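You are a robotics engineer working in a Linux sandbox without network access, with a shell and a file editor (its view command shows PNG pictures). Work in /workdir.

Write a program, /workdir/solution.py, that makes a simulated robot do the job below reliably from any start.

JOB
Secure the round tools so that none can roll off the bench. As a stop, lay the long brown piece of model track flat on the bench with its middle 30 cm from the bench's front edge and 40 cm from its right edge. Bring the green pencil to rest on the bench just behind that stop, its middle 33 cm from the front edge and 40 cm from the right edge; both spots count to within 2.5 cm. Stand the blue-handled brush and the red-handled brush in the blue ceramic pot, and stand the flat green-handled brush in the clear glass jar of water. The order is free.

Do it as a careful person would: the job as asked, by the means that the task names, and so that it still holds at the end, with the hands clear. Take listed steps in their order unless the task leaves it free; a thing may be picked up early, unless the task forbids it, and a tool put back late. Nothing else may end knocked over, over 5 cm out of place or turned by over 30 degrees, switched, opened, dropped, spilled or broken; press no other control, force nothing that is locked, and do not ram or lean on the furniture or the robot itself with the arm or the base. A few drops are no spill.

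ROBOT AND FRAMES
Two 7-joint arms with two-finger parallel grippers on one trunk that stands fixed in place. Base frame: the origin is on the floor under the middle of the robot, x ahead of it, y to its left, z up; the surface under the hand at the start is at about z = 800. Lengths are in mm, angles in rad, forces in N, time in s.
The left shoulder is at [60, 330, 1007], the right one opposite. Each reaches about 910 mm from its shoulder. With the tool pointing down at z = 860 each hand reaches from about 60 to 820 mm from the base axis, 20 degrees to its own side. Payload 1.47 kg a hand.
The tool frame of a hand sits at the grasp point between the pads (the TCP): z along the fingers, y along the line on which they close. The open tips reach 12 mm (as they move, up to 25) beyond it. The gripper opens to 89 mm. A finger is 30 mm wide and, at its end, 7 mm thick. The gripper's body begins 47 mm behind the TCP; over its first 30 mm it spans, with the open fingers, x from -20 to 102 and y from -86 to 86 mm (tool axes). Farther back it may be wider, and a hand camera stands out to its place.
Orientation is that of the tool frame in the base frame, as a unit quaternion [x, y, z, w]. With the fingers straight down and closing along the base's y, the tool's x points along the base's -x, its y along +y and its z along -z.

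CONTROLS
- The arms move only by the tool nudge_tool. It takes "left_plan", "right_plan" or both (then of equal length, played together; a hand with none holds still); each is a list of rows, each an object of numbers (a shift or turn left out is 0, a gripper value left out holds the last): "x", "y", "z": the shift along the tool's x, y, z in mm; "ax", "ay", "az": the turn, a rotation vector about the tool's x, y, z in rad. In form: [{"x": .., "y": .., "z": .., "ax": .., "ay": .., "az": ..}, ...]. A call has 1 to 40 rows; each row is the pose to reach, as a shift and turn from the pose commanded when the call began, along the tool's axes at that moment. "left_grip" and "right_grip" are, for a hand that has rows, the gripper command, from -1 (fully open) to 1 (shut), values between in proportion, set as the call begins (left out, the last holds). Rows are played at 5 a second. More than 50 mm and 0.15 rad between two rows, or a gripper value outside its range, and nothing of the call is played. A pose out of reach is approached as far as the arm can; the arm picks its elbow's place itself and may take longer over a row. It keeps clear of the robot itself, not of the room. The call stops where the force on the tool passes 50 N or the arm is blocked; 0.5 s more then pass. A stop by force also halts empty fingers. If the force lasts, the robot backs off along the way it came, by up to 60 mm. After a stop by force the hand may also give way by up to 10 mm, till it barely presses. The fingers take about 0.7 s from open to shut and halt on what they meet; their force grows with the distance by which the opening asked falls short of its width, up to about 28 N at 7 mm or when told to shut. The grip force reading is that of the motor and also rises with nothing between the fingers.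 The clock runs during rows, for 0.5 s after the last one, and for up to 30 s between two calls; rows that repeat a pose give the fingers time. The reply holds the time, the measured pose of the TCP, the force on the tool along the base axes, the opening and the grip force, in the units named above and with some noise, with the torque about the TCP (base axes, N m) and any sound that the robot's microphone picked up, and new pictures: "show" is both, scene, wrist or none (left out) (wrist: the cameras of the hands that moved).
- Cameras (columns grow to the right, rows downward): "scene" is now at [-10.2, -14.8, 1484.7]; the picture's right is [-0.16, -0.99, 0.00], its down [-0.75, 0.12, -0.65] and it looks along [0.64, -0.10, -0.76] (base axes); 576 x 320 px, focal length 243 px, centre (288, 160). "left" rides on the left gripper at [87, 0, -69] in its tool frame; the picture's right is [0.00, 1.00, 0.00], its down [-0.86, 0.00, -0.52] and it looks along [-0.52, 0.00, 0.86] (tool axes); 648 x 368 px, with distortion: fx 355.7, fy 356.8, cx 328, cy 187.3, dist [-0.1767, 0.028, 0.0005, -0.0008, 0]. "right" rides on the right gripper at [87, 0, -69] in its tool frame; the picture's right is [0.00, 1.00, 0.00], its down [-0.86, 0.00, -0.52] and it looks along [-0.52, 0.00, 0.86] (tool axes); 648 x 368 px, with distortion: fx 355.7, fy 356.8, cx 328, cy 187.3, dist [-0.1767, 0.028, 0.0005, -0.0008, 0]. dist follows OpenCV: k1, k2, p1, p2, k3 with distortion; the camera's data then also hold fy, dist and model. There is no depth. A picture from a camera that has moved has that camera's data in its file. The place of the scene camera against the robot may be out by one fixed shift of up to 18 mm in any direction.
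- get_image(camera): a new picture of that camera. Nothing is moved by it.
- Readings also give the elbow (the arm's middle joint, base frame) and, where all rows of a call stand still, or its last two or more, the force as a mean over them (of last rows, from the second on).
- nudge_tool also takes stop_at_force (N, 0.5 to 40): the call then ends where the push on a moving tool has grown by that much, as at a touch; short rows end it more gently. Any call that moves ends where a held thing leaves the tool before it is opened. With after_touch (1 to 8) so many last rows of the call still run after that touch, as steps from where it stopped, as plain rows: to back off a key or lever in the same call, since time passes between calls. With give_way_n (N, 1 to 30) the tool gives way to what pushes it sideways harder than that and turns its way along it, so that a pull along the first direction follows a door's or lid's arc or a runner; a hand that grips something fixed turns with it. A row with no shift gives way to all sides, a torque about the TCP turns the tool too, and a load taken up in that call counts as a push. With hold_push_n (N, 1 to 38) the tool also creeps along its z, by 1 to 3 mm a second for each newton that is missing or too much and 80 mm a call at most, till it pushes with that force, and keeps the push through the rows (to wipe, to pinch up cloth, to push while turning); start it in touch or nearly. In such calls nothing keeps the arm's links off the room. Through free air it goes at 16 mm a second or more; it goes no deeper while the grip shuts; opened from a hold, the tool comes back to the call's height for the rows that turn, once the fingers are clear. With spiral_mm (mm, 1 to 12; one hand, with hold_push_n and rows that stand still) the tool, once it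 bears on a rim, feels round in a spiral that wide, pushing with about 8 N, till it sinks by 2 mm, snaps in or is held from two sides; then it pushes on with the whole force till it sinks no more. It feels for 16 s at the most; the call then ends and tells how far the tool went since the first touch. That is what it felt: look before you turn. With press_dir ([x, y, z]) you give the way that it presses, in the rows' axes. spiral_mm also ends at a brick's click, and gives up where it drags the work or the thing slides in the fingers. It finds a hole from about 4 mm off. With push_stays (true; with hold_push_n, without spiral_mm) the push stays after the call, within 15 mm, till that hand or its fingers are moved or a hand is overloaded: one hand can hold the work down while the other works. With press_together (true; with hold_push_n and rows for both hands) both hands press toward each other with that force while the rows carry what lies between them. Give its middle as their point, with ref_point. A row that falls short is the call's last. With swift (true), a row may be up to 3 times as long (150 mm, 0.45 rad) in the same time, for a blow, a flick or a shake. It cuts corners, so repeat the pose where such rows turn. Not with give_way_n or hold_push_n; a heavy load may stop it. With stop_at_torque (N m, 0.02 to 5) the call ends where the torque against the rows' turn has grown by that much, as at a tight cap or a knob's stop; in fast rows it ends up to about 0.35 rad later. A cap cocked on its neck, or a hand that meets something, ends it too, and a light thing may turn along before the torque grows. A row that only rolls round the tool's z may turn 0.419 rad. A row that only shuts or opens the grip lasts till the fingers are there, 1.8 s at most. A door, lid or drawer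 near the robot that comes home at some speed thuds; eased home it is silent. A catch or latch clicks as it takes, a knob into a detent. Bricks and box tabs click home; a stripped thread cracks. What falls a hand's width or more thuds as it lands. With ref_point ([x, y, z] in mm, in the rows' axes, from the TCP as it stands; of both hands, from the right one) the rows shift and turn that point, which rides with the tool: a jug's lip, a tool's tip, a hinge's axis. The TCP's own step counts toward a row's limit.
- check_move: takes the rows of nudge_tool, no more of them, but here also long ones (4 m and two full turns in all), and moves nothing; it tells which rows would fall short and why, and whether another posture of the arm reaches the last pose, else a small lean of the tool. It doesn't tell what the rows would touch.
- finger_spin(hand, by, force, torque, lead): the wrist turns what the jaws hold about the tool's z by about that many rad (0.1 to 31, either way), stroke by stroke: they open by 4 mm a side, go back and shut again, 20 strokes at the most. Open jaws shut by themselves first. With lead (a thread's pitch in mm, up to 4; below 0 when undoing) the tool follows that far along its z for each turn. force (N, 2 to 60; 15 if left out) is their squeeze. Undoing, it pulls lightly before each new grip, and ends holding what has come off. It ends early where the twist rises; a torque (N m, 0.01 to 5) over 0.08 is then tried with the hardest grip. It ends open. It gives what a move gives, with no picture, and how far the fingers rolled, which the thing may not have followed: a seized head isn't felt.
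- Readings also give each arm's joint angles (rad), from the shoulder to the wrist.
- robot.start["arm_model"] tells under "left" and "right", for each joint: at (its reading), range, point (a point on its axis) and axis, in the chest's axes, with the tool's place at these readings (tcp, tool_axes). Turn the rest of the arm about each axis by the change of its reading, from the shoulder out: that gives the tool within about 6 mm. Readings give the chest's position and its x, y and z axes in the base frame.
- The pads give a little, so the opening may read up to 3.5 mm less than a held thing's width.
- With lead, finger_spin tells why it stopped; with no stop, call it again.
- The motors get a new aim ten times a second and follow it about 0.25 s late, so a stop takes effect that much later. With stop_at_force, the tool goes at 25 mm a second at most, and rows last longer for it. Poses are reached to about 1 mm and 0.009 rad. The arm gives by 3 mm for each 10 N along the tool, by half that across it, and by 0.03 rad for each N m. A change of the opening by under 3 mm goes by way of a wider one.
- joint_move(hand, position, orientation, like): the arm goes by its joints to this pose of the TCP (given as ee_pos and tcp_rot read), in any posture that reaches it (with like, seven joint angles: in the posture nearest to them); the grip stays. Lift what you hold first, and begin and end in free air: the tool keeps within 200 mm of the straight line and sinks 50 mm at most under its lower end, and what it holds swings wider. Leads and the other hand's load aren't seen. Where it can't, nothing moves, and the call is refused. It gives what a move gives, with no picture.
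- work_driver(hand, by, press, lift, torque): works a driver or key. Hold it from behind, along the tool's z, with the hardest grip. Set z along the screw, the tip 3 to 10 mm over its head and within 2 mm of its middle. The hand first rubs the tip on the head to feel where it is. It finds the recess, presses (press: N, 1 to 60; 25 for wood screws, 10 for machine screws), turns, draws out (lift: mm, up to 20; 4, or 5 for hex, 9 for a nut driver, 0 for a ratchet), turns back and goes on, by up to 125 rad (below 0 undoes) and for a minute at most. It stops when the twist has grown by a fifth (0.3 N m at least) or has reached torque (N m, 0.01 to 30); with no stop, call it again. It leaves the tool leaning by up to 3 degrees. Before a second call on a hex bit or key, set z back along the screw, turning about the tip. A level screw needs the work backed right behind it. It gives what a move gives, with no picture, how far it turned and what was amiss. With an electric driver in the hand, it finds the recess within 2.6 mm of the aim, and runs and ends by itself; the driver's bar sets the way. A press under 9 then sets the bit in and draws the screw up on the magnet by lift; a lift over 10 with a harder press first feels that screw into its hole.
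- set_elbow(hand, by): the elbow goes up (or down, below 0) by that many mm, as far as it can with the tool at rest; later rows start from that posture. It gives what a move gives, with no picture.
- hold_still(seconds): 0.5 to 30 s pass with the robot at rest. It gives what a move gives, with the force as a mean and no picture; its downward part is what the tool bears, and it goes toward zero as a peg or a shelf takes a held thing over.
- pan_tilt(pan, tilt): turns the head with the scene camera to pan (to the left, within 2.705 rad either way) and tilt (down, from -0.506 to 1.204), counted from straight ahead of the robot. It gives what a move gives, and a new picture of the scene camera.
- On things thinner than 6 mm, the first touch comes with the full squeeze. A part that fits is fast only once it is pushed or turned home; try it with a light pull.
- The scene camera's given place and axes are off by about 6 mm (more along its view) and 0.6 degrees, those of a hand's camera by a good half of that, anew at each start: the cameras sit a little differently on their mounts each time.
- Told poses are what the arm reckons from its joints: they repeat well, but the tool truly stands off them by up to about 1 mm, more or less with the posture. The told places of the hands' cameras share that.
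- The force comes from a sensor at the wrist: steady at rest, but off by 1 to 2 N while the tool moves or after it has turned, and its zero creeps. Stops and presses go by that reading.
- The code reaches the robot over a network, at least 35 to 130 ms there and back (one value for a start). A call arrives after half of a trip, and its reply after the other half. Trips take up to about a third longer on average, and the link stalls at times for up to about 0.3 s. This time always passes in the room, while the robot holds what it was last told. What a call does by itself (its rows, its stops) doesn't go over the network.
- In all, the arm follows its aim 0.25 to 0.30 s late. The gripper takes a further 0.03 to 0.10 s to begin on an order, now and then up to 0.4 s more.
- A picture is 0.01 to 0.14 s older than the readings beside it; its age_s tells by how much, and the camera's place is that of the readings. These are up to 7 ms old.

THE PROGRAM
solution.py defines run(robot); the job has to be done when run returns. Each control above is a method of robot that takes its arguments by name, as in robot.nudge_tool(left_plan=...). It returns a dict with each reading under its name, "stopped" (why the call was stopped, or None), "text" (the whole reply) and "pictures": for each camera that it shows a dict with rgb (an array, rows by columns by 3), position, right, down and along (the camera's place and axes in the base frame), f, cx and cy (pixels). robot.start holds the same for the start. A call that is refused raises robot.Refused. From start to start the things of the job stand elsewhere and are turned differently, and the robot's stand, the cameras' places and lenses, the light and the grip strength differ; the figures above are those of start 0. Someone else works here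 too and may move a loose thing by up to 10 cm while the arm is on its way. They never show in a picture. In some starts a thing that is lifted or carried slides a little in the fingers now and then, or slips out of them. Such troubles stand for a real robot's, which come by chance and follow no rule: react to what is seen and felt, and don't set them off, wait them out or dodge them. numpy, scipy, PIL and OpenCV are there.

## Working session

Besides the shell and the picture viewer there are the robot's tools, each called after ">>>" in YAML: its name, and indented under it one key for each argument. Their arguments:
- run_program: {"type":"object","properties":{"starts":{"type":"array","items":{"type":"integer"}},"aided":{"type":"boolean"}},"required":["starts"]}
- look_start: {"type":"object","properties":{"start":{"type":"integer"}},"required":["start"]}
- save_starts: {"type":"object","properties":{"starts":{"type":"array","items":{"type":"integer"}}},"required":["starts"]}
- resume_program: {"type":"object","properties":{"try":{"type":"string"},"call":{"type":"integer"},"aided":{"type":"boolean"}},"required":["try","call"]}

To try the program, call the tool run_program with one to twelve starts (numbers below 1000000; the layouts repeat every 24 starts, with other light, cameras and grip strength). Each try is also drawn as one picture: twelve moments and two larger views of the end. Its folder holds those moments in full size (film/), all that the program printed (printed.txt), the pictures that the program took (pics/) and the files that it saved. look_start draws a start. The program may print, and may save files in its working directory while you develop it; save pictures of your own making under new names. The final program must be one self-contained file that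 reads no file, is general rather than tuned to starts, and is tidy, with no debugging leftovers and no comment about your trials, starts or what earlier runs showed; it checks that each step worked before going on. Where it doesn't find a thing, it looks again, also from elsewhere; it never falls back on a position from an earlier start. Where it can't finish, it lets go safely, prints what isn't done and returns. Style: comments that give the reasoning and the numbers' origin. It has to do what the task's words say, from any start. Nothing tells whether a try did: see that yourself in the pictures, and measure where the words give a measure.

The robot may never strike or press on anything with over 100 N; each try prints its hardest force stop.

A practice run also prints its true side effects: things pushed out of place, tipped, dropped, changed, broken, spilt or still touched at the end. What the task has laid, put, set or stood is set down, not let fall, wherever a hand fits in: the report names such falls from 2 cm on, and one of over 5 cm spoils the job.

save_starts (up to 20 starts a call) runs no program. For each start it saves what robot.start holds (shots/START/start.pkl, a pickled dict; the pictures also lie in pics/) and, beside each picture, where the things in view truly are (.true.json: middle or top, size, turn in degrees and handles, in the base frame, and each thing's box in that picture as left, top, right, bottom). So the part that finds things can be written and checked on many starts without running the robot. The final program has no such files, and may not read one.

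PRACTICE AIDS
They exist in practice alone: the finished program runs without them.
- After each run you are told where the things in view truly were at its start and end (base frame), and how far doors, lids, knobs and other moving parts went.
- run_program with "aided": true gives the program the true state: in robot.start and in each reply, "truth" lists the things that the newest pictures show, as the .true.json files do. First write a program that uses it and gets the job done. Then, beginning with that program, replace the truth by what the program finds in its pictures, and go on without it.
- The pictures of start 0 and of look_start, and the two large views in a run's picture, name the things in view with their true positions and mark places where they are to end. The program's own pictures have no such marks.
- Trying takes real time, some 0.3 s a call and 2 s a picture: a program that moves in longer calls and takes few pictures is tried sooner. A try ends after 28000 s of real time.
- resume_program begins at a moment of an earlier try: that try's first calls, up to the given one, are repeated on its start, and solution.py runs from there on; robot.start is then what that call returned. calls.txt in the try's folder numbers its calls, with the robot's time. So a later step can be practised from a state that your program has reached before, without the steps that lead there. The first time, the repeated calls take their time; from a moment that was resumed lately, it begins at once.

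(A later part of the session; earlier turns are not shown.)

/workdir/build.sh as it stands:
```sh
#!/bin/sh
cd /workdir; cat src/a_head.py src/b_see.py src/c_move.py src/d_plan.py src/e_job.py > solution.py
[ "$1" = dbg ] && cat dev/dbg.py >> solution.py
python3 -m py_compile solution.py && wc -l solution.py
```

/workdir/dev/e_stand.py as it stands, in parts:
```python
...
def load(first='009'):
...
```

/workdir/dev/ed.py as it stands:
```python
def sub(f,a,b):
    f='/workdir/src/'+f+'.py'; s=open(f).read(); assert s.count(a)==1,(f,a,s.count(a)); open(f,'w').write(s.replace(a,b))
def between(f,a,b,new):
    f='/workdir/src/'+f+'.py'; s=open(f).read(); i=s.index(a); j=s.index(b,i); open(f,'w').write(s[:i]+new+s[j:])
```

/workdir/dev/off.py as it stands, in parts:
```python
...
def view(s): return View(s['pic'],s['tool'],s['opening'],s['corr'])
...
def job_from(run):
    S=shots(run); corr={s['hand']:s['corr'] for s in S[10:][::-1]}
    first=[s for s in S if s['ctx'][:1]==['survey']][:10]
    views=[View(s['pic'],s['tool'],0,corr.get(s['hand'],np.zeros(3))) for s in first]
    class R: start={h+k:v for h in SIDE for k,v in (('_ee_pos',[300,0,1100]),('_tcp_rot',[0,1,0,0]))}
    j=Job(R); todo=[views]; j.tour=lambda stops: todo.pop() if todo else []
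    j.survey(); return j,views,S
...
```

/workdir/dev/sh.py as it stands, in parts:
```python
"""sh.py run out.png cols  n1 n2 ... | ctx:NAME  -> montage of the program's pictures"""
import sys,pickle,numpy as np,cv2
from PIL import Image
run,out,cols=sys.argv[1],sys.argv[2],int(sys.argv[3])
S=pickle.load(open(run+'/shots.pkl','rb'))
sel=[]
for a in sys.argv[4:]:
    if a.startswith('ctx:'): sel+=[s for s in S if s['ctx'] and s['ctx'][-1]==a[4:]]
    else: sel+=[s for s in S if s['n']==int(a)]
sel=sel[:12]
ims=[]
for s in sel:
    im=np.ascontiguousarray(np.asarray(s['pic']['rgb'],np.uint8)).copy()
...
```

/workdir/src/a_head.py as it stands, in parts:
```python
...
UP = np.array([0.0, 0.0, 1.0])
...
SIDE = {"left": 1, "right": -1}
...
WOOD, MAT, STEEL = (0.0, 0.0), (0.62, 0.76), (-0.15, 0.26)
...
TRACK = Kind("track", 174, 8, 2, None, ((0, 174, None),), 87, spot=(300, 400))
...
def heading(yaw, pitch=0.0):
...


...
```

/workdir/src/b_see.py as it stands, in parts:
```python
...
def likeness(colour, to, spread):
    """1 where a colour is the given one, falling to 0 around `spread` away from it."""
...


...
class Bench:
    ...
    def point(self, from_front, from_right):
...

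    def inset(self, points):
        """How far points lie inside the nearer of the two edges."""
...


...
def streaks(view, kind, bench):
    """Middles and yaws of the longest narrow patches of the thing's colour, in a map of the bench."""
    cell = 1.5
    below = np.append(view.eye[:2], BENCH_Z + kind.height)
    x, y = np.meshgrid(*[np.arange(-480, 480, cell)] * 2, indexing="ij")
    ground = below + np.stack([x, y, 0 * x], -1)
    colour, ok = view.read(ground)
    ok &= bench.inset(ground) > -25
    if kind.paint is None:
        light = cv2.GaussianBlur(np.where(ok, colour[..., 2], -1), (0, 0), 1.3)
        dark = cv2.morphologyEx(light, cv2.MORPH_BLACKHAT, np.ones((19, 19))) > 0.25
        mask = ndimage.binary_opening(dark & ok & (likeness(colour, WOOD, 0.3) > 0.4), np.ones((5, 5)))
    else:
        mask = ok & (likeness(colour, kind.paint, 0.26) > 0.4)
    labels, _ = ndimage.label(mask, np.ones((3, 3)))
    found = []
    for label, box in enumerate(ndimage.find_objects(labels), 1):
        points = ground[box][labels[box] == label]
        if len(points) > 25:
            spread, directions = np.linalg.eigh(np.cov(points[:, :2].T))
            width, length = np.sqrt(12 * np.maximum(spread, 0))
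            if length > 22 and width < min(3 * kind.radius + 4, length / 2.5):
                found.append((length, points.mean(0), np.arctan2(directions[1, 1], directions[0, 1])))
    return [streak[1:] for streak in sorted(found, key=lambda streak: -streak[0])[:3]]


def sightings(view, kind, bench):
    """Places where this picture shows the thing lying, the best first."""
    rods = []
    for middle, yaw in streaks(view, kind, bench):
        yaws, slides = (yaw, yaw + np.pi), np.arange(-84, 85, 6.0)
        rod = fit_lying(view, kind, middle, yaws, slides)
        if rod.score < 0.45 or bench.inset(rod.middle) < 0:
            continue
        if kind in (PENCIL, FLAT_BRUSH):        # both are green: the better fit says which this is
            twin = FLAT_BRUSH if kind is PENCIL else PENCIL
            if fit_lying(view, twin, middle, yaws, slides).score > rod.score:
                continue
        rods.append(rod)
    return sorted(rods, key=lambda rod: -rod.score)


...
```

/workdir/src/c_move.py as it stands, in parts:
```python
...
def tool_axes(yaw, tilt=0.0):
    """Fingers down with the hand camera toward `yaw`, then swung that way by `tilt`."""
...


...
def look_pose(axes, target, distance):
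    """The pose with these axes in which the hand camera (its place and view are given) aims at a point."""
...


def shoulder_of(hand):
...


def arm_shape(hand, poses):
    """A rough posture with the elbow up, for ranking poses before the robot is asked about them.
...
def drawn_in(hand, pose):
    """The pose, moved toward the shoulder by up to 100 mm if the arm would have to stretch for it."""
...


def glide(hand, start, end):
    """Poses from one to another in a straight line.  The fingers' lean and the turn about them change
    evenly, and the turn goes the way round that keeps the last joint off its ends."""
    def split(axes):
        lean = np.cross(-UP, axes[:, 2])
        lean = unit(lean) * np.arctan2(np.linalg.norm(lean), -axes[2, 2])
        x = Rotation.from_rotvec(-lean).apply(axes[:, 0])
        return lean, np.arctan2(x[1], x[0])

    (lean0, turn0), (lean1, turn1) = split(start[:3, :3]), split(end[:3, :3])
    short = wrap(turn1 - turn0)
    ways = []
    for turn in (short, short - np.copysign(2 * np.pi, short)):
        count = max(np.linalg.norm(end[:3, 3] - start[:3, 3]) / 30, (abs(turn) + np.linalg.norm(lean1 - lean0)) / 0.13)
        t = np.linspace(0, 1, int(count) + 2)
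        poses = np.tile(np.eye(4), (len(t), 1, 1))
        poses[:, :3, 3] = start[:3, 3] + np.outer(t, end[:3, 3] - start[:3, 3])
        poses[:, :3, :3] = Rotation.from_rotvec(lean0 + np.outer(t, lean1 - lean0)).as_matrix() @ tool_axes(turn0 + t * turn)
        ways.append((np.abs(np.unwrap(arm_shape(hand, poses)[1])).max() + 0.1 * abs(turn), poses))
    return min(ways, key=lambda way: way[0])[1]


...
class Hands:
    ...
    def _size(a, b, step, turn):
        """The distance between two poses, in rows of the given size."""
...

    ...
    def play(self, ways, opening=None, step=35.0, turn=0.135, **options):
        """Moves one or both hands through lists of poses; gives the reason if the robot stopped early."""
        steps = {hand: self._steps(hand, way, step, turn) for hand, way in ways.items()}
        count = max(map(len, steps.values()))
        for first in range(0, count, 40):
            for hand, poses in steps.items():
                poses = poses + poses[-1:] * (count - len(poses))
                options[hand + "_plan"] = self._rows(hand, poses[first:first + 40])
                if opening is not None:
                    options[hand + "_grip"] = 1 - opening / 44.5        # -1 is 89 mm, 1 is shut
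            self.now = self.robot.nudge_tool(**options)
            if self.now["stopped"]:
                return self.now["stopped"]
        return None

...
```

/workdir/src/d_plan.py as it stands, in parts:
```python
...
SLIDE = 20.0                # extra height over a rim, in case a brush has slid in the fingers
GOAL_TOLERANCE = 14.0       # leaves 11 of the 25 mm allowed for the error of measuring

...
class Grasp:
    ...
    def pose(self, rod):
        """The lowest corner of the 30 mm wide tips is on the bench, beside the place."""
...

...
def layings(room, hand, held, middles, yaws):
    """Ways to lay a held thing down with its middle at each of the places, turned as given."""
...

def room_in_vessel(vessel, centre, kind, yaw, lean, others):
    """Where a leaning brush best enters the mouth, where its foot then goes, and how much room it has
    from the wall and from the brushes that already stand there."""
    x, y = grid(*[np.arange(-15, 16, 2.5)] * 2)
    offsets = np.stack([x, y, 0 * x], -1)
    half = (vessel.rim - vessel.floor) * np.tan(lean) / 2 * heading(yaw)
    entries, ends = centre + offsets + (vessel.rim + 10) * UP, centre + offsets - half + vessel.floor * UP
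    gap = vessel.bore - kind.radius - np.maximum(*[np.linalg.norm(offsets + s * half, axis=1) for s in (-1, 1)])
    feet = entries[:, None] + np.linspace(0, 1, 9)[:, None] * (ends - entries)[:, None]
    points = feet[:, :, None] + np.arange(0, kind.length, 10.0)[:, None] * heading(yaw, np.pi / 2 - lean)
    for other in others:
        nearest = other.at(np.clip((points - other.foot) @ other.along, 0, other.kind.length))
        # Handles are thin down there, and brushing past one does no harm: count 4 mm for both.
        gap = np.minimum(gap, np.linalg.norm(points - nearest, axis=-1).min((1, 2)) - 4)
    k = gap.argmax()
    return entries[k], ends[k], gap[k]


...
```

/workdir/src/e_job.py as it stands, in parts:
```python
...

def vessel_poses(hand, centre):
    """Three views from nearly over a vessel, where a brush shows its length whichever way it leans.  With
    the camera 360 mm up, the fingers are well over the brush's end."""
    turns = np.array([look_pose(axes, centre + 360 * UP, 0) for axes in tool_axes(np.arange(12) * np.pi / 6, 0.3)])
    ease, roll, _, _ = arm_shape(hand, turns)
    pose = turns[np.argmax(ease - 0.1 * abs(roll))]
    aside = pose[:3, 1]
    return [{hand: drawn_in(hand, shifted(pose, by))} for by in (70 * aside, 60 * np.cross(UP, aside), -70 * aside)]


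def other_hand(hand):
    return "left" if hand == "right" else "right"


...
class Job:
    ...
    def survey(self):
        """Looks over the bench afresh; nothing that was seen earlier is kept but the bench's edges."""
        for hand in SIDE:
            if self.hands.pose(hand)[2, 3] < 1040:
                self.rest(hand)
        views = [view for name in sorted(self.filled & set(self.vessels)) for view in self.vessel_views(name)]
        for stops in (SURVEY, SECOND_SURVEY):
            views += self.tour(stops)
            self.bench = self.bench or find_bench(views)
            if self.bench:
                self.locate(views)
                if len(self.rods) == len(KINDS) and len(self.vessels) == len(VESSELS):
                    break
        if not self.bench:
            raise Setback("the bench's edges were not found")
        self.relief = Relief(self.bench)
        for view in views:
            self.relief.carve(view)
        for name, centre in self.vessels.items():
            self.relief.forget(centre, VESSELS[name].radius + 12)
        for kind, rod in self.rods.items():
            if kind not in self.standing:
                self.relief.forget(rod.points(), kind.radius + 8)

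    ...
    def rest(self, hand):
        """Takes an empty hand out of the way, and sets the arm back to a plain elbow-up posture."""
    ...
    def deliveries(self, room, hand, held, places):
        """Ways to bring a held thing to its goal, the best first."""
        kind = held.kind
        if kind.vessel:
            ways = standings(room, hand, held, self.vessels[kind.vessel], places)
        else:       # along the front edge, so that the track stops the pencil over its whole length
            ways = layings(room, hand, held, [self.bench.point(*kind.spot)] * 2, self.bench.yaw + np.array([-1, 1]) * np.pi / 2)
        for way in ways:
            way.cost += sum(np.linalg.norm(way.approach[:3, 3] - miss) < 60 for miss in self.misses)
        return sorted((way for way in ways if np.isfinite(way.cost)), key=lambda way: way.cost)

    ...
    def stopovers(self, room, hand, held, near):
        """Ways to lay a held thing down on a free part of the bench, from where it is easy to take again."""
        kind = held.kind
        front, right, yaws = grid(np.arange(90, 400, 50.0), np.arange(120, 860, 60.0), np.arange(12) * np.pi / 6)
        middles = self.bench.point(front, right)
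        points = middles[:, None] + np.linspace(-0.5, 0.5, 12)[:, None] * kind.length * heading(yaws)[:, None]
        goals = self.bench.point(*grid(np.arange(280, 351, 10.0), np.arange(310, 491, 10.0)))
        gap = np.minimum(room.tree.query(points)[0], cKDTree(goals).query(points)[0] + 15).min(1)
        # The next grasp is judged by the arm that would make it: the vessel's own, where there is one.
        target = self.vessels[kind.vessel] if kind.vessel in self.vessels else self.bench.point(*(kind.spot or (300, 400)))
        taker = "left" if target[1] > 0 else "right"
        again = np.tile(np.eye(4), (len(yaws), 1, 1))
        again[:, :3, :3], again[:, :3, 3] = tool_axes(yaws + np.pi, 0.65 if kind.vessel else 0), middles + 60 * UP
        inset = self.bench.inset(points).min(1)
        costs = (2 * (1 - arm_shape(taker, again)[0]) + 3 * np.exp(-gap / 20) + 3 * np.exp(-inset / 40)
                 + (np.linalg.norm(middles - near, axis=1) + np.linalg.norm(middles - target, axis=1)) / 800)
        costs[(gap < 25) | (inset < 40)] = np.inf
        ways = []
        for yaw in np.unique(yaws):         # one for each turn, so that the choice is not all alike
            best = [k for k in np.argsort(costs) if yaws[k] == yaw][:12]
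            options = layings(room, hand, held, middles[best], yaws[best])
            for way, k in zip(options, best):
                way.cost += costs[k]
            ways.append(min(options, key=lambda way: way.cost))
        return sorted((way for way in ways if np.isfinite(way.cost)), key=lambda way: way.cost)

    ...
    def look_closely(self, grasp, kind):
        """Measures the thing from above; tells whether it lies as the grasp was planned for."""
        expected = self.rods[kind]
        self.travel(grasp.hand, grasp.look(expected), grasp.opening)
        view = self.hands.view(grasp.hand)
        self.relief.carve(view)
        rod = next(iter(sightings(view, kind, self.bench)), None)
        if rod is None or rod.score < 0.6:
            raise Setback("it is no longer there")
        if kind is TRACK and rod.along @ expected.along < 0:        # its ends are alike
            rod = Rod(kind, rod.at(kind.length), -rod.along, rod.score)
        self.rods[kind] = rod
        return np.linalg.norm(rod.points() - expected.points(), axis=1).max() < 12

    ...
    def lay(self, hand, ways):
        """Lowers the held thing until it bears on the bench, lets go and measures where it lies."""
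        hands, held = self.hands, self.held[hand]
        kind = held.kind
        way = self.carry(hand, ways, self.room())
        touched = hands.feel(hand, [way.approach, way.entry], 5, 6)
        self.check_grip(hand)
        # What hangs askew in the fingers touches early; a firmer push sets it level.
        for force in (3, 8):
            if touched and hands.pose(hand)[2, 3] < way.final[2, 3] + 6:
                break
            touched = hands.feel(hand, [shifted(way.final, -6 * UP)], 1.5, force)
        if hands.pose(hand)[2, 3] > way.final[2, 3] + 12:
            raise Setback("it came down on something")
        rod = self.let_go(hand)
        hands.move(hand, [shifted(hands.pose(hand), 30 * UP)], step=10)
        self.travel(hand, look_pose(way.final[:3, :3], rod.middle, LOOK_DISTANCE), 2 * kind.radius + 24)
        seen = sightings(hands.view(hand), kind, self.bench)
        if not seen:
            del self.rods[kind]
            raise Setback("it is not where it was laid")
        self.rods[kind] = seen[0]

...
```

```bash
cd /workdir && cat > /tmp/e2.py <<'EOF'
from ed import *
sub('b_see','''        mask = ndimage.binary_opening(dark & ok & (likeness(colour, WOOD, 0.3) > 0.4), np.ones((5, 5)))
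''','''        dark &= ok & (bench.inset(ground) > 5)                  # the floor beside the bench is dark too
        mask = ndimage.binary_opening(dark & (likeness(colour, WOOD, 0.3) > 0.4), np.ones((5, 5)))
''')
sub('b_see','''def sightings(view, kind, bench):
    """Places where this picture shows the thing lying, the best first."""
    rods = []
    for middle, yaw in streaks(view, kind, bench):
''','''def sightings(view, kind, bench, expected=None):
    """Places where this picture shows the thing lying, the best first.  It is also tried around where it is
    expected, as its patch of colour may run into a neighbour's."""
    guesses, rods = streaks(view, kind, bench), []
    if expected is not None:
        guesses += [(expected.middle + aside * heading(expected.yaw + np.pi / 2), expected.yaw) for aside in (-7, 0, 7)]
    for middle, yaw in guesses:
''')
sub('e_job','rod = next(iter(sightings(view, kind, self.bench)), None)','rod = next(iter(sightings(view, kind, self.bench, expected)), None)')
sub('e_job','seen = sightings(hands.view(hand), kind, self.bench)','seen = sightings(hands.view(hand), kind, self.bench, rod)')
sub('e_job','''        else:       # along the front edge, so that the track stops the pencil over its whole length
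            ways = layings(room, hand, held, [self.bench.point(*kind.spot)] * 2, self.bench.yaw + np.array([-1, 1]) * np.pi / 2)
''','''        else:
            # It is laid along the front edge, so that the track stops the pencil over its whole length.  A finger
            # has only 4 mm to spare between the two, so the spot may give way by a third of what is allowed.
            shifts, ways = np.arange(-8, 9, 2.0), []
            for yaw in self.bench.yaw + np.array([-1, 1]) * np.pi / 2:
                options = layings(room, hand, held, self.bench.point(kind.spot[0] + shifts, kind.spot[1]), yaw + 0 * shifts)
                ways.append(cheapest(options, abs(shifts) / 10))
''')
sub('e_job','''            options = layings(room, hand, held, middles[best], yaws[best])
            for way, k in zip(options, best):
                way.cost += costs[k]
            ways.append(min(options, key=lambda way: way.cost))
''','''            ways.append(cheapest(layings(room, hand, held, middles[best], yaws[best]), costs[best]))
''')
sub('d_plan','''def room_in_vessel(''','''def cheapest(ways, surcharges):
    for way, surcharge in zip(ways, surcharges):
        way.cost += surcharge
    return min(ways, key=lambda way: way.cost)


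def room_in_vessel(''')
sub('d_plan','GOAL_TOLERANCE = 14.0       # leaves 11 of the 25 mm allowed for the error of measuring','GOAL_TOLERANCE = 15.0       # leaves 10 of the 25 mm allowed for the error of measuring')
EOF
PYTHONPATH=dev python /tmp/e2.py && cat > /tmp/t1.py <<'EOF'
import sys; sys.path.insert(0,'/workdir/dev')
from off import *
j,views,S=job_from('014_start56')
print(j.bench.corner,[ (k.name,r.middle,round(r.score,2)) for k,r in j.rods.items()],j.vessels)
for s in S:
    if s['ctx'][-1:]==['look_closely'] and s['n']<140:
        v=view(s)
        for e in (None,j.rods[TRACK]):
            print(s['n'],[(r.middle,round(r.score,2)) for r in sightings(v,TRACK,j.bench,e)])
EOF
python /tmp/t1.py; python dev/sh.py runs/014_start56 /tmp/a.png 2 35 3 6 9
```

```text
[ 189.2  -400.86  800.  ] [('track', array([ 353.63, -337.38,  802.  ]), np.float64(0.94)), ('pencil', array([329.02, -12.6 , 804.  ]), np.float64(0.96)), ('green-handled brush', array([495.7 , 272.26, 806.  ]), np.float64(0.93)), ('blue-handled brush', array([ 327.81, -185.63,  804.  ]), np.float64(0.89))] {'pot': array([337.36, 294.39, 800.  ]), 'jar': array([703.6 , 110.48, 800.  ])}
35 [(array([ 351.06, -333.58,  802.  ]), np.float64(0.94))]
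35 [(array([ 351.19, -331.35,  802.  ]), np.float64(0.94)), (array([ 351.06, -333.58,  802.  ]), np.float64(0.94)), (array([ 351.37, -331.39,  802.  ]), np.float64(0.94)), (array([ 351.54, -261.62,  802.  ]), np.float64(0.63))]
73 [(array([ 351.69, -333.72,  802.  ]), np.float64(0.94))]
73 [(array([ 351.69, -333.72,  802.  ]), np.float64(0.94)), (array([ 351.69, -331.36,  802.  ]), np.float64(0.94)), (array([ 351.37, -331.42,  802.  ]), np.float64(0.94)), (array([ 352.03, -261.61,  802.  ]), np.float64(0.63))]
111 [(array([ 351.57, -333.49,  802.  ]), np.float64(0.94))]
111 [(array([ 351.19, -331.35,  802.  ]), np.float64(0.94)), (array([ 351.57, -333.49,  802.  ]), np.float64(0.94)), (array([ 348.19, -331.32,  802.  ]), np.float64(0.94)), (array([ 351.52, -261.62,  802.  ]), np.float64(0.63))]
133 [(array([ 483.71, -178.17,  802.  ]), np.float64(0.49))]
133 [(array([ 483.71, -178.17,  802.  ]), np.float64(0.49))]
[35, 3, 6, 9]
```

```bash
cd /workdir && ./build.sh dbg && cat dev/ev.sh
```

```text
1493 solution.py
#!/bin/sh
# events of runs in one line each
for r in "$@"; do echo "== $r"; grep "^! SETBACK in handle\|held err\|^> handle\|^> survey\|= chose\|Traceback\|Error" $r/log.txt | sed -e 's/held err (tool)//; s/-handled brush//; s/= chose Grasp(hand=.\(.\)[a-z]*., facing=\([-0-9]*\), tilt=\([-0-9.]*\), at=\([0-9]*\).*/G(\1 \2 \3 \4)/; s/! SETBACK in handle/!!/; s/; the commanded.*//; s/> handle/\n>/' | awk '/ tilt .* vs /{gsub(/[][]/," "); k=sprintf("%.0f,%.0f/%d",$1,$3,$5-$7); d=($1-a)^2+($3-b)^2+($5-$7-c)^2; if(d>6||!on){printf " [%s]",k}; a=$1;b=$3;c=$5-$7;on=1; next} /^$/{printf "\n"; next} {on=0; printf " %s",$0}'; echo; done
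```

>>> run_program:
  starts: [74,77,80,82]

```text
start 74: the program ran to its end; ended at 486 s after 247 calls; force stops 0; side effects: none; picture: runs/015_start74/film.png
truly, at the start (base frame, mm): long model track middle [445.0, -144.0, 802.0], turned -90.0 degrees; hobby bench middle [718.0, 547.0, 400.0], turned -90.0 degrees; pencil middle [251.0, -88.0, 804.0], turned -90.0 degrees; round paintbrush middle [363.0, 22.0, 804.0], turned -35.0 degrees; stick pot middle [282.0, 337.0, 833.0], turned -60.0 degrees; stubby paintbrush middle [750.0, -105.0, 812.0], turned -90.0 degrees; flat paintbrush middle [711.0, 193.0, 806.0], turned -8.0 degrees; rinse jar middle [606.0, 98.0, 842.0], turned -67.0 degrees; shaker cup middle [600.0, -370.0, 865.0], slid to -0.0 (shut 0.0, open 4.0); paint shaker middle [600.0, -370.0, 828.0], turned -90.0 degrees
truly, at the end (base frame, mm): long model track middle [541.0, -53.0, 802.0], turned -90.0 degrees; hobby bench middle [718.0, 547.0, 400.0], turned -90.0 degrees; pencil middle [572.0, -51.0, 804.0], turned 90.0 degrees; round paintbrush middle [271.0, 365.0, 878.0], turned 105.0 degrees; stick pot middle [282.0, 337.0, 833.0], turned -60.0 degrees; stubby paintbrush middle [280.0, 364.0, 874.0], turned 101.0 degrees; flat paintbrush middle [612.0, 77.0, 884.0], turned 105.0 degrees; rinse jar middle [606.0, 98.0, 842.0], turned -67.0 degrees
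truly, parts that move: shaker cup slides from 0 (shut) to 4 (open) mm: -0 at the start, -0 to -0 on the way, -0 at the end; second bench drawer unit drawer slides from 0 (shut) to 475 (open) mm: 0 at the start, 0 to 0 on the way, 0 at the end; third bench drawer unit drawer slides from 0 (shut) to 475 (open) mm: 0 at the start, 0 to 0 on the way, 0 at the end; second second small parts cabinet drawer slides from 0 (shut) to 125 (open) mm: 0 at the start, 0 to 0 on the way, 0 at the end; third second small parts cabinet drawer slides from 0 (shut) to 125 (open) mm: 0 at the start, 0 to 0 on the way, 0 at the end; second third small parts cabinet drawer slides from 0 (shut) to 125 (open) mm: 0 at the start, 0 to 0 on the way, 0 at the end; dial turns from 0 (shut) to 355 (open) degrees: 0 at the start, 0 to 0 on the way, 0 at the end; bottom left small parts cabinet drawer slides from 0 (shut) to 125 (open) mm: 0 at the start, 0 to 0 on the way, 0 at the end
The track: the right hand did not get there: stopped in row 6 (right hand): the held thing left the tool; the commanded pose is now the measured one.
All five things are in place.

start 77: the program ran to its end; ended at 467 s after 227 calls; force stops 0; side effects: none; picture: runs/015_start77/film.png
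truly, at the start (base frame, mm): long model track middle [356.0, -309.0, 802.0], turned -90.0 degrees; hobby bench middle [668.0, 497.0, 400.0], turned -90.0 degrees; pencil middle [262.0, -36.0, 804.0], turned -90.0 degrees; round paintbrush middle [285.0, -313.0, 804.0], turned -74.0 degrees; stick pot middle [256.0, 351.0, 833.0], turned -65.0 degrees; stubby paintbrush middle [700.0, -155.0, 812.0], turned -90.0 degrees; flat paintbrush middle [541.0, 126.0, 806.0], turned 177.0 degrees; rinse jar middle [682.0, 33.0, 842.0], turned -47.0 degrees; shaker cup middle [550.0, -420.0, 865.0], slid to -0.0 (shut 0.0, open 4.0); paint shaker middle [550.0, -420.0, 828.0], turned -90.0 degrees
truly, at the end (base frame, mm): long model track middle [489.0, -96.0, 802.0], turned 90.0 degrees; hobby bench middle [668.0, 497.0, 400.0], turned -90.0 degrees; pencil middle [524.0, -97.0, 804.0], turned 90.0 degrees; round paintbrush middle [267.0, 376.0, 878.0], turned 77.0 degrees; stick pot middle [256.0, 348.0, 833.0], turned -65.0 degrees; stubby paintbrush middle [253.0, 359.0, 882.0], turned 112.0 degrees; flat paintbrush middle [692.0, 13.0, 884.0], turned 120.0 degrees; rinse jar middle [682.0, 33.0, 842.0], turned -47.0 degrees; shaker cup middle [550.0, -420.0, 865.0], slid to -0.0 (shut 0.0, open 4.0)
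truly, parts that move: shaker cup slides from 0 (shut) to 4 (open) mm: -0 at the start, -0 to -0 on the way, -0 at the end; second bench drawer unit drawer slides from 0 (shut) to 475 (open) mm: 0 at the start, 0 to 0 on the way, 0 at the end; dial turns from 0 (shut) to 355 (open) degrees: 0 at the start, 0 to 0 on the way, 0 at the end
The red-handled brush: row 1 steps farther than a row can; nothing moved.
All five things are in place.

start 80: the program ran to its end; ended at 465 s after 235 calls; force stops 0; side effects: none; picture: runs/015_start80/film.png
truly, at the start (base frame, mm): long model track middle [351.0, -336.0, 802.0], turned -90.0 degrees; hobby bench middle [668.0, 597.0, 400.0], turned -90.0 degrees; pencil middle [332.0, -13.0, 804.0], turned -90.0 degrees; round paintbrush middle [325.0, -183.0, 804.0], turned -25.0 degrees; stick pot middle [339.0, 295.0, 833.0], turned 150.0 degrees; stubby paintbrush middle [700.0, -55.0, 812.0], turned -90.0 degrees; flat paintbrush middle [494.0, 272.0, 806.0], turned 77.0 degrees; rinse jar middle [703.0, 110.0, 842.0], turned 145.0 degrees; shaker cup middle [550.0, -320.0, 865.0], slid to -0.0 (shut 0.0, open 4.0); paint shaker middle [550.0, -320.0, 828.0], turned -90.0 degrees
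truly, at the end (base frame, mm): long model track middle [492.0, 1.0, 802.0], turned -90.0 degrees; hobby bench middle [668.0, 597.0, 400.0], turned -90.0 degrees; pencil middle [523.0, 1.0, 804.0], turned 90.0 degrees; round paintbrush middle [368.0, 306.0, 878.0], turned 19.0 degrees; stick pot middle [339.0, 295.0, 833.0], turned 150.0 degrees; stubby paintbrush middle [316.0, 310.0, 875.0], turned 132.0 degrees; flat paintbrush middle [725.0, 115.0, 884.0], turned -168.0 degrees; rinse jar middle [703.0, 110.0, 842.0], turned 145.0 degrees
truly, parts that move: shaker cup slides from 0 (shut) to 4 (open) mm: -0 at the start, -0 to -0 on the way, -0 at the end; third bench drawer unit drawer slides from 0 (shut) to 475 (open) mm: 0 at the start, 0 to 0 on the way, 0 at the end; dial turns from 0 (shut) to 355 (open) degrees: 0 at the start, 0 to 0 on the way, 0 at the end; top left small parts cabinet drawer slides from 0 (shut) to 125 (open) mm: 0 at the start, 0 to 0 on the way, 0 at the end
All five things are in place.

start 82: the program ran to its end; ended at 405 s after 196 calls; force stops 0; side effects: none; picture: runs/015_start82/film.png
truly, at the start (base frame, mm): long model track middle [399.0, -117.0, 802.0], turned -90.0 degrees; hobby bench middle [668.0, 598.0, 400.0], turned -90.0 degrees; pencil middle [240.0, -62.0, 804.0], turned -90.0 degrees; round paintbrush middle [462.0, -264.0, 804.0], turned 96.0 degrees; stick pot middle [310.0, 486.0, 833.0], turned -126.0 degrees; stubby paintbrush middle [700.0, -54.0, 812.0], turned -90.0 degrees; flat paintbrush middle [481.0, 292.0, 806.0], turned 85.0 degrees; rinse jar middle [673.0, 129.0, 842.0], turned 113.0 degrees; shaker cup middle [550.0, -320.0, 865.0], slid to -0.0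 (shut 0.0, open 4.0); paint shaker middle [550.0, -320.0, 828.0], turned -90.0 degrees; brush rest middle [700.0, -100.0, 810.0], turned -90.0 degrees
truly, at the end (base frame, mm): long model track middle [488.0, 2.0, 802.0], turned 90.0 degrees; hobby bench middle [668.0, 598.0, 400.0], turned -90.0 degrees; pencil middle [521.0, -3.0, 804.0], turned -90.0 degrees; round paintbrush middle [280.0, 480.0, 878.0], turned -164.0 degrees; stick pot middle [310.0, 486.0, 833.0], turned -126.0 degrees; stubby paintbrush middle [321.0, 512.0, 877.0], turned 74.0 degrees; flat paintbrush middle [682.0, 109.0, 884.0], turned 118.0 degrees; rinse jar middle [673.0, 129.0, 842.0], turned 113.0 degrees
truly, parts that move: shaker cup slides from 0 (shut) to 4 (open) mm: -0 at the start, -0 to -0 on the way, -0 at the end; second bench drawer unit drawer slides from 0 (shut) to 475 (open) mm: 0 at the start, 0 to 0 on the way, 0 at the end; dial turns from 0 (shut) to 355 (open) degrees: 0 at the start, 0 to 0 on the way, 0 at the end
All five things are in place.
```

```bash
cd /workdir && n=$(grep -n REFUSED runs/015_start77/log.txt | head -1 | cut -d: -f1); sed -n "$((n-16)),$((n+14))p" runs/015_start77/log.txt | cut -c1-260; sh dev/ev.sh runs/015_*
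```

```text
  #172 image left
  #173 check ['left_plan'] every row is in reach
= held [62.   0.  81.1] [-79.7  -0.  -60.5] red-handled brush mid[312.5 356.2 981.2] yaw120 pitch46 s0.89
= vessels {'pot': array([258.4, 350. , 800. ]), 'jar': array([680.7,  32.8, 800. ])} final [256.1 336.  906. ]
  #174 nudge left n6 t333.5 p[252.4, 341.4, 996.8] w8.9 F[0.7, 0.2, -0.2] q[-0.  -0.6  0.4  2.5 -0.3  1.7 -0.8] m-0.4 ez1274 
  #175 nudge left n27 t339.5 p[256.6, 336.3, 917.6] w8.9 F[-0.3, 0.2, 0.1] q[ 0.  -0.5  0.4  2.7 -0.2  1.5 -0.6] m-0.3 ez1287 
  #176 nudge left n14 t342.0 p[256.3, 336.6, 908.0] w8.9 F[-0.3, 0.0, 0.7] q[ 0.  -0.5  0.4  2.7 -0.2  1.4 -0.6] m-0.3 ez1288 stopped in row 9 (left hand): TOUCH
  #177 image left
> let_go left 
  #178 nudge left n5 t344.0 p[256.4, 336.0, 908.0] w20.8 F[0.0, 0.2, 0.0] q[ 0.  -0.5  0.4  2.7 -0.2  1.4 -0.6] m-0.3 ez1289 
  #179 nudge left n5 t345.6 p[270.9, 311.6, 940.9] w20.8 F[0.2, 0.0, -0.3] q[ 0.  -0.4  0.4  2.6 -0.2  1.5 -0.6] m-0.3 ez1291 
> rest right 
  #180 nudge left n4 t347.1 p[270.6, 311.8, 1059.9] w20.8 F[0.2, -0.2, -0.3] q[ 0.  -0.5  0.4  2.3 -0.3  1.9 -0.8] m-0.3 ez1284 
  #181 nudge left n9 t350.1 p[166.9, 368.9, 1068.3] w0.0 F[-0.5, 0.0, 0.1] q[ 0.  -1.4 -0.3  2.6 -0.1  1.8 -1.1] m2.0 ez1094 
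  #182 image left
  #183 nudge left n40 t357.9 p[228.6, 358.1, 1068.3] w0.0 F[-0.8, 0.1, 0.5] q[ 2.7 -1.9  0.1  2.3 -0.4  2.7 -3.1] m0.9 ez954 
  #184 nudge_tool REFUSED row 1 steps farther than a row can; nothing moved
> free_hands 
> survey 
> rest right 
  #185 nudge left n18 t359.1 p[228.4, 358.1, 1068.3] w0.0 F[-0.7, 0.0, 0.5] q[ 2.7 -1.9  0.1  2.3 -0.4  2.7 -3.1] m0.9 ez955 
  #186 image left
  #187 nudge left n20 t360.3 p[228.4, 358.1, 1068.3] w0.0 F[-0.7, -0.1, 0.4] q[ 2.7 -1.9  0.1  2.3 -0.4  2.7 -3.1] m0.9 ez954 
  #188 image left
  #189 nudge left n18 t361.5 p[228.4, 358.1, 1068.3] w0.0 F[-0.6, -0.1, 0.4] q[ 2.7 -1.9  0.1  2.3 -0.4  2.7 -3.1] m0.9 ez954 
  #190 image left
> rest right 
  #191 nudge left n34 t369.1 p[166.2, 368.7, 1068.9] w0.0 F[-0.1, -0.1, -0.1] q[ 0.8 -1.7 -0.4  2.5 -0.3  2.  -0.4] m1.9 ez1006 
  #192 image left
  #193 nudge left n5 t370.9 p[257.5, 352.0, 1068.7] w0.0 F[-0.3, 0.2, -0.1] q[ 1.  -1.5 -0.5  2.5 -0.5  1.8 -0.4] m-1.1 ez1066 
  #194 image left
== runs/015_start74
 > survey 
 > track  G(r 1 0 87) !! the right hand did not get there: stopped in row 6 (right hand): the held thing left the tool > survey 
 > track  G(r 1 0 87)
 > pencil  G(l -1 0 86)
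 > green  G(l 1 0.5 112)
 > blue  G(r 1 0.65 98)
 > red  = chose None G(r 1 0.6 46)
 > red  G(l 1 0.65 96) > survey 
== runs/015_start77
 > survey 
 > track  G(r -1 0 87)
 > pencil  G(r 1 0 86)
 > green  G(l 1 0.5 112)
 > blue  G(r 1 0.65 98)
 > red  = chose None G(r -1 0 60) = chose None G(r -1 0 78)
 > red  G(l 1 0.65 96) > survey 
== runs/015_start80
 > survey 
 > track  G(r 1 0 87)
 > track  G(l 1 0 87)
 > pencil  G(r 1 0 86)
 > green  G(l 1 0.65 112)
 > blue  G(r 1 0.65 98)
 > red  = chose None G(r 1 0.3 60) G(r 1 0.3 89) > survey 
== runs/015_start82
 > survey 
 > track  G(r -1 0 87)
 > pencil  G(l -1 0 86)
 > green  G(l 1 0.5 112)
 > blue  G(l 1 0.65 98)
 > red  G(r 1 0.3 89) > survey 
```

```bash
cd /workdir && cat > /tmp/e3.py <<'EOF'
from ed import *
between('e_job','def vessel_poses(hand','def other_hand','''def vessel_poses(hand, centre):
    """Three views from nearly over a vessel, where a brush shows its length whichever way it leans.  With
    the camera 360 mm up, the fingers are well over the brush's end.  The wrist stays well ahead of the
    shoulder, since the whole arm has to swing round when it passes over it."""
    options = np.array([[drawn_in(hand, look_pose(axes, centre + 360 * UP + by, 0))
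                         for by in (70 * axes[:, 1], 60 * np.cross(UP, axes[:, 1]), -70 * axes[:, 1])]
                        for axes in tool_axes(np.arange(12) * np.pi / 6, 0.3)])
    ease, roll, wrist, _ = arm_shape(hand, options)
    merit = np.minimum(ease, (wrist[..., 0] - shoulder_of(hand)[0]) / 160) - 0.1 * abs(roll)
    return [{hand: pose} for pose in options[merit.min(1).argmax()]]


''')
sub('c_move','''        ways.append((np.abs(np.unwrap(arm_shape(hand, poses)[1])).max() + 0.1 * abs(turn), poses))
''','''        if abs(turn) < 5.7:         # the joint has little more travel than that
            ways.append((np.abs(np.unwrap(arm_shape(hand, poses)[1])).max() + 0.1 * abs(turn), poses))
''')
sub('c_move','''        for first in range(0, count, 40):
            for hand, poses in steps.items():
                poses = poses + poses[-1:] * (count - len(poses))
                options''','''        for first in range(0, count, 40):
            for hand, poses in steps.items():
                poses = poses + poses[-1:] * (count - len(poses))
                if self._size(self.pose(hand), poses[first], 50, 0.15) > 1:     # the last call fell short
                    return "out of reach"
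                options''')
sub('e_job','''        for hand in SIDE:
            if self.hands.pose(hand)[2, 3] < 1040:
                self.rest(hand)
        views = [view''','''        for hand in SIDE:
            if self.bench or self.hands.pose(hand)[2, 3] < 1040:
                self.rest(hand)
        views = [view''')
EOF
PYTHONPATH=dev python /tmp/e3.py && cat > /tmp/t2.py <<'EOF'
import sys; sys.path.insert(0,'/workdir/dev')
from off import *
for c in ([256,351],[240,330],[310,486],[282,337],[339,295],[703,110],[606,98],[682,33],[250,560],[750,250],[720,-20]):
    h='left' if c[1]>0 else 'right'
    P=np.array([p[h] for p in vessel_poses(h,np.array(c+[800.]))]); e,r,w,_=arm_shape(h,P)
    print(c,'yaw',round(np.degrees(np.arctan2(P[0,1,0],P[0,0,0]))),e,r,w[:,0],P[:,:2,3].ravel().round())
EOF
python /tmp/t2.py; python - <<'EOF'
import pickle
s=pickle.load(open('/workdir/shots/0/start.pkl','rb'))
print([ (j['range']) for j in s['arm_model']['left']['joints']] if 'joints' in s['arm_model']['left'] else s['arm_model']['left'])
EOF
```

```text
[256, 351] yaw -120 [1. 1. 1.] [-2.46 -2.06 -2.11] [193.6  218.7  309.37] [227. 440. 257. 353. 348. 370.]
[240, 330] yaw -120 [1. 1. 1.] [-2.4  -1.97 -2.05] [175.93 203.1  293.34] [211. 419. 241. 332. 332. 349.]
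[310, 486] yaw 120 [1. 1. 1.] [2.19 2.11 2.41] [363.8  272.75 246.29] [402. 467. 311. 484. 281. 397.]
[282, 337] yaw -120 [1. 1. 1.] [-2.36 -2.01 -2.07] [217.2  244.84 335.31] [253. 426. 283. 339. 374. 356.]
[339, 295] yaw -120 [1. 1. 1.] [-2.17 -1.9  -1.97] [271.4  302.88 392.7 ] [310. 384. 340. 297. 431. 314.]
[703, 110] yaw -30 [1.   0.89 1.  ] [ 0.07 -0.08 -0.2 ] [490.35 571.75 551.31] [614.  81. 701. 111. 684. 202.]
[606, 98] yaw -30 [1. 1. 1.] [ 0.21  0.05 -0.09] [399.99 479.62 457.32] [517.  69. 604.  99. 587. 190.]
[682, 33] yaw -30 [1.   0.75 1.  ] [ 0.2   0.04 -0.05] [475.42 555.25 534.6 ] [593.   4. 680.  34. 663. 125.]
[250, 560] yaw 150 [1. 1. 1.] [2.3  2.26 2.59] [332.34 246.14 259.07] [339. 589. 252. 559. 269. 468.]
[750, 250] yaw 0 [1.   0.81 1.  ] [0.46 0.29 0.22] [549.22 594.82 543.5 ] [687. 180. 737. 251. 687. 320.]
[720, -20] yaw 30 [0.9  0.75 1.  ] [-0.08  0.04  0.16] [571.76 556.75 511.48] [ 701. -112.  681.  -38.  631.    9.]
{'at': [0.9259, -0.29287, -0.25377, 1.80205, -0.07243, 1.6242, -2.46388], 'range': [[-3.05433, 3.05433], [-2.02458, 2.05949], [-3.05433, 3.05433], [-0.05236, 3.15905], [-3.05433, 3.05433], [-1.65806, 3.10669], [-3.05433, 3.05433]], 'point': [[60.0, 330.0, 0.0], [60.0, 330.0, 0.0], [9.1, 397.6, 280.5], [48.9, 366.6, 295.2], [315.6, 158.9, 390.4], [315.6, 158.9, 390.4], [374.7, 111.2, 293.4]], 'axis': [[0.0, 0.0, -1.0], [0.7991, 0.6012, 0.0], [0.1736, -0.2307, -0.9574], [0.629, 0.774, -0.0725], [-0.7774, 0.6268, -0.0526], [0.6277, 0.7785, -0.0002], [0.0006, -0.0003, 1.0]], 'slides': [False, False, False, False, False, False, False], 'tcp': [374.6, 111.3, 143.6], 'tool_axes': [[-1.0, 0.0009, 0.0006], [0.0009, 1.0, 0.0003], [-0.0006, 0.0003, -1.0]]}
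```

```bash
cd /workdir && PYTHONPATH=dev python -c "
from ed import *
sub('c_move','# the joint has little more travel than that','# the joint\'s whole travel is 6.1')" && ./build.sh dbg
```

```text
1498 solution.py
```

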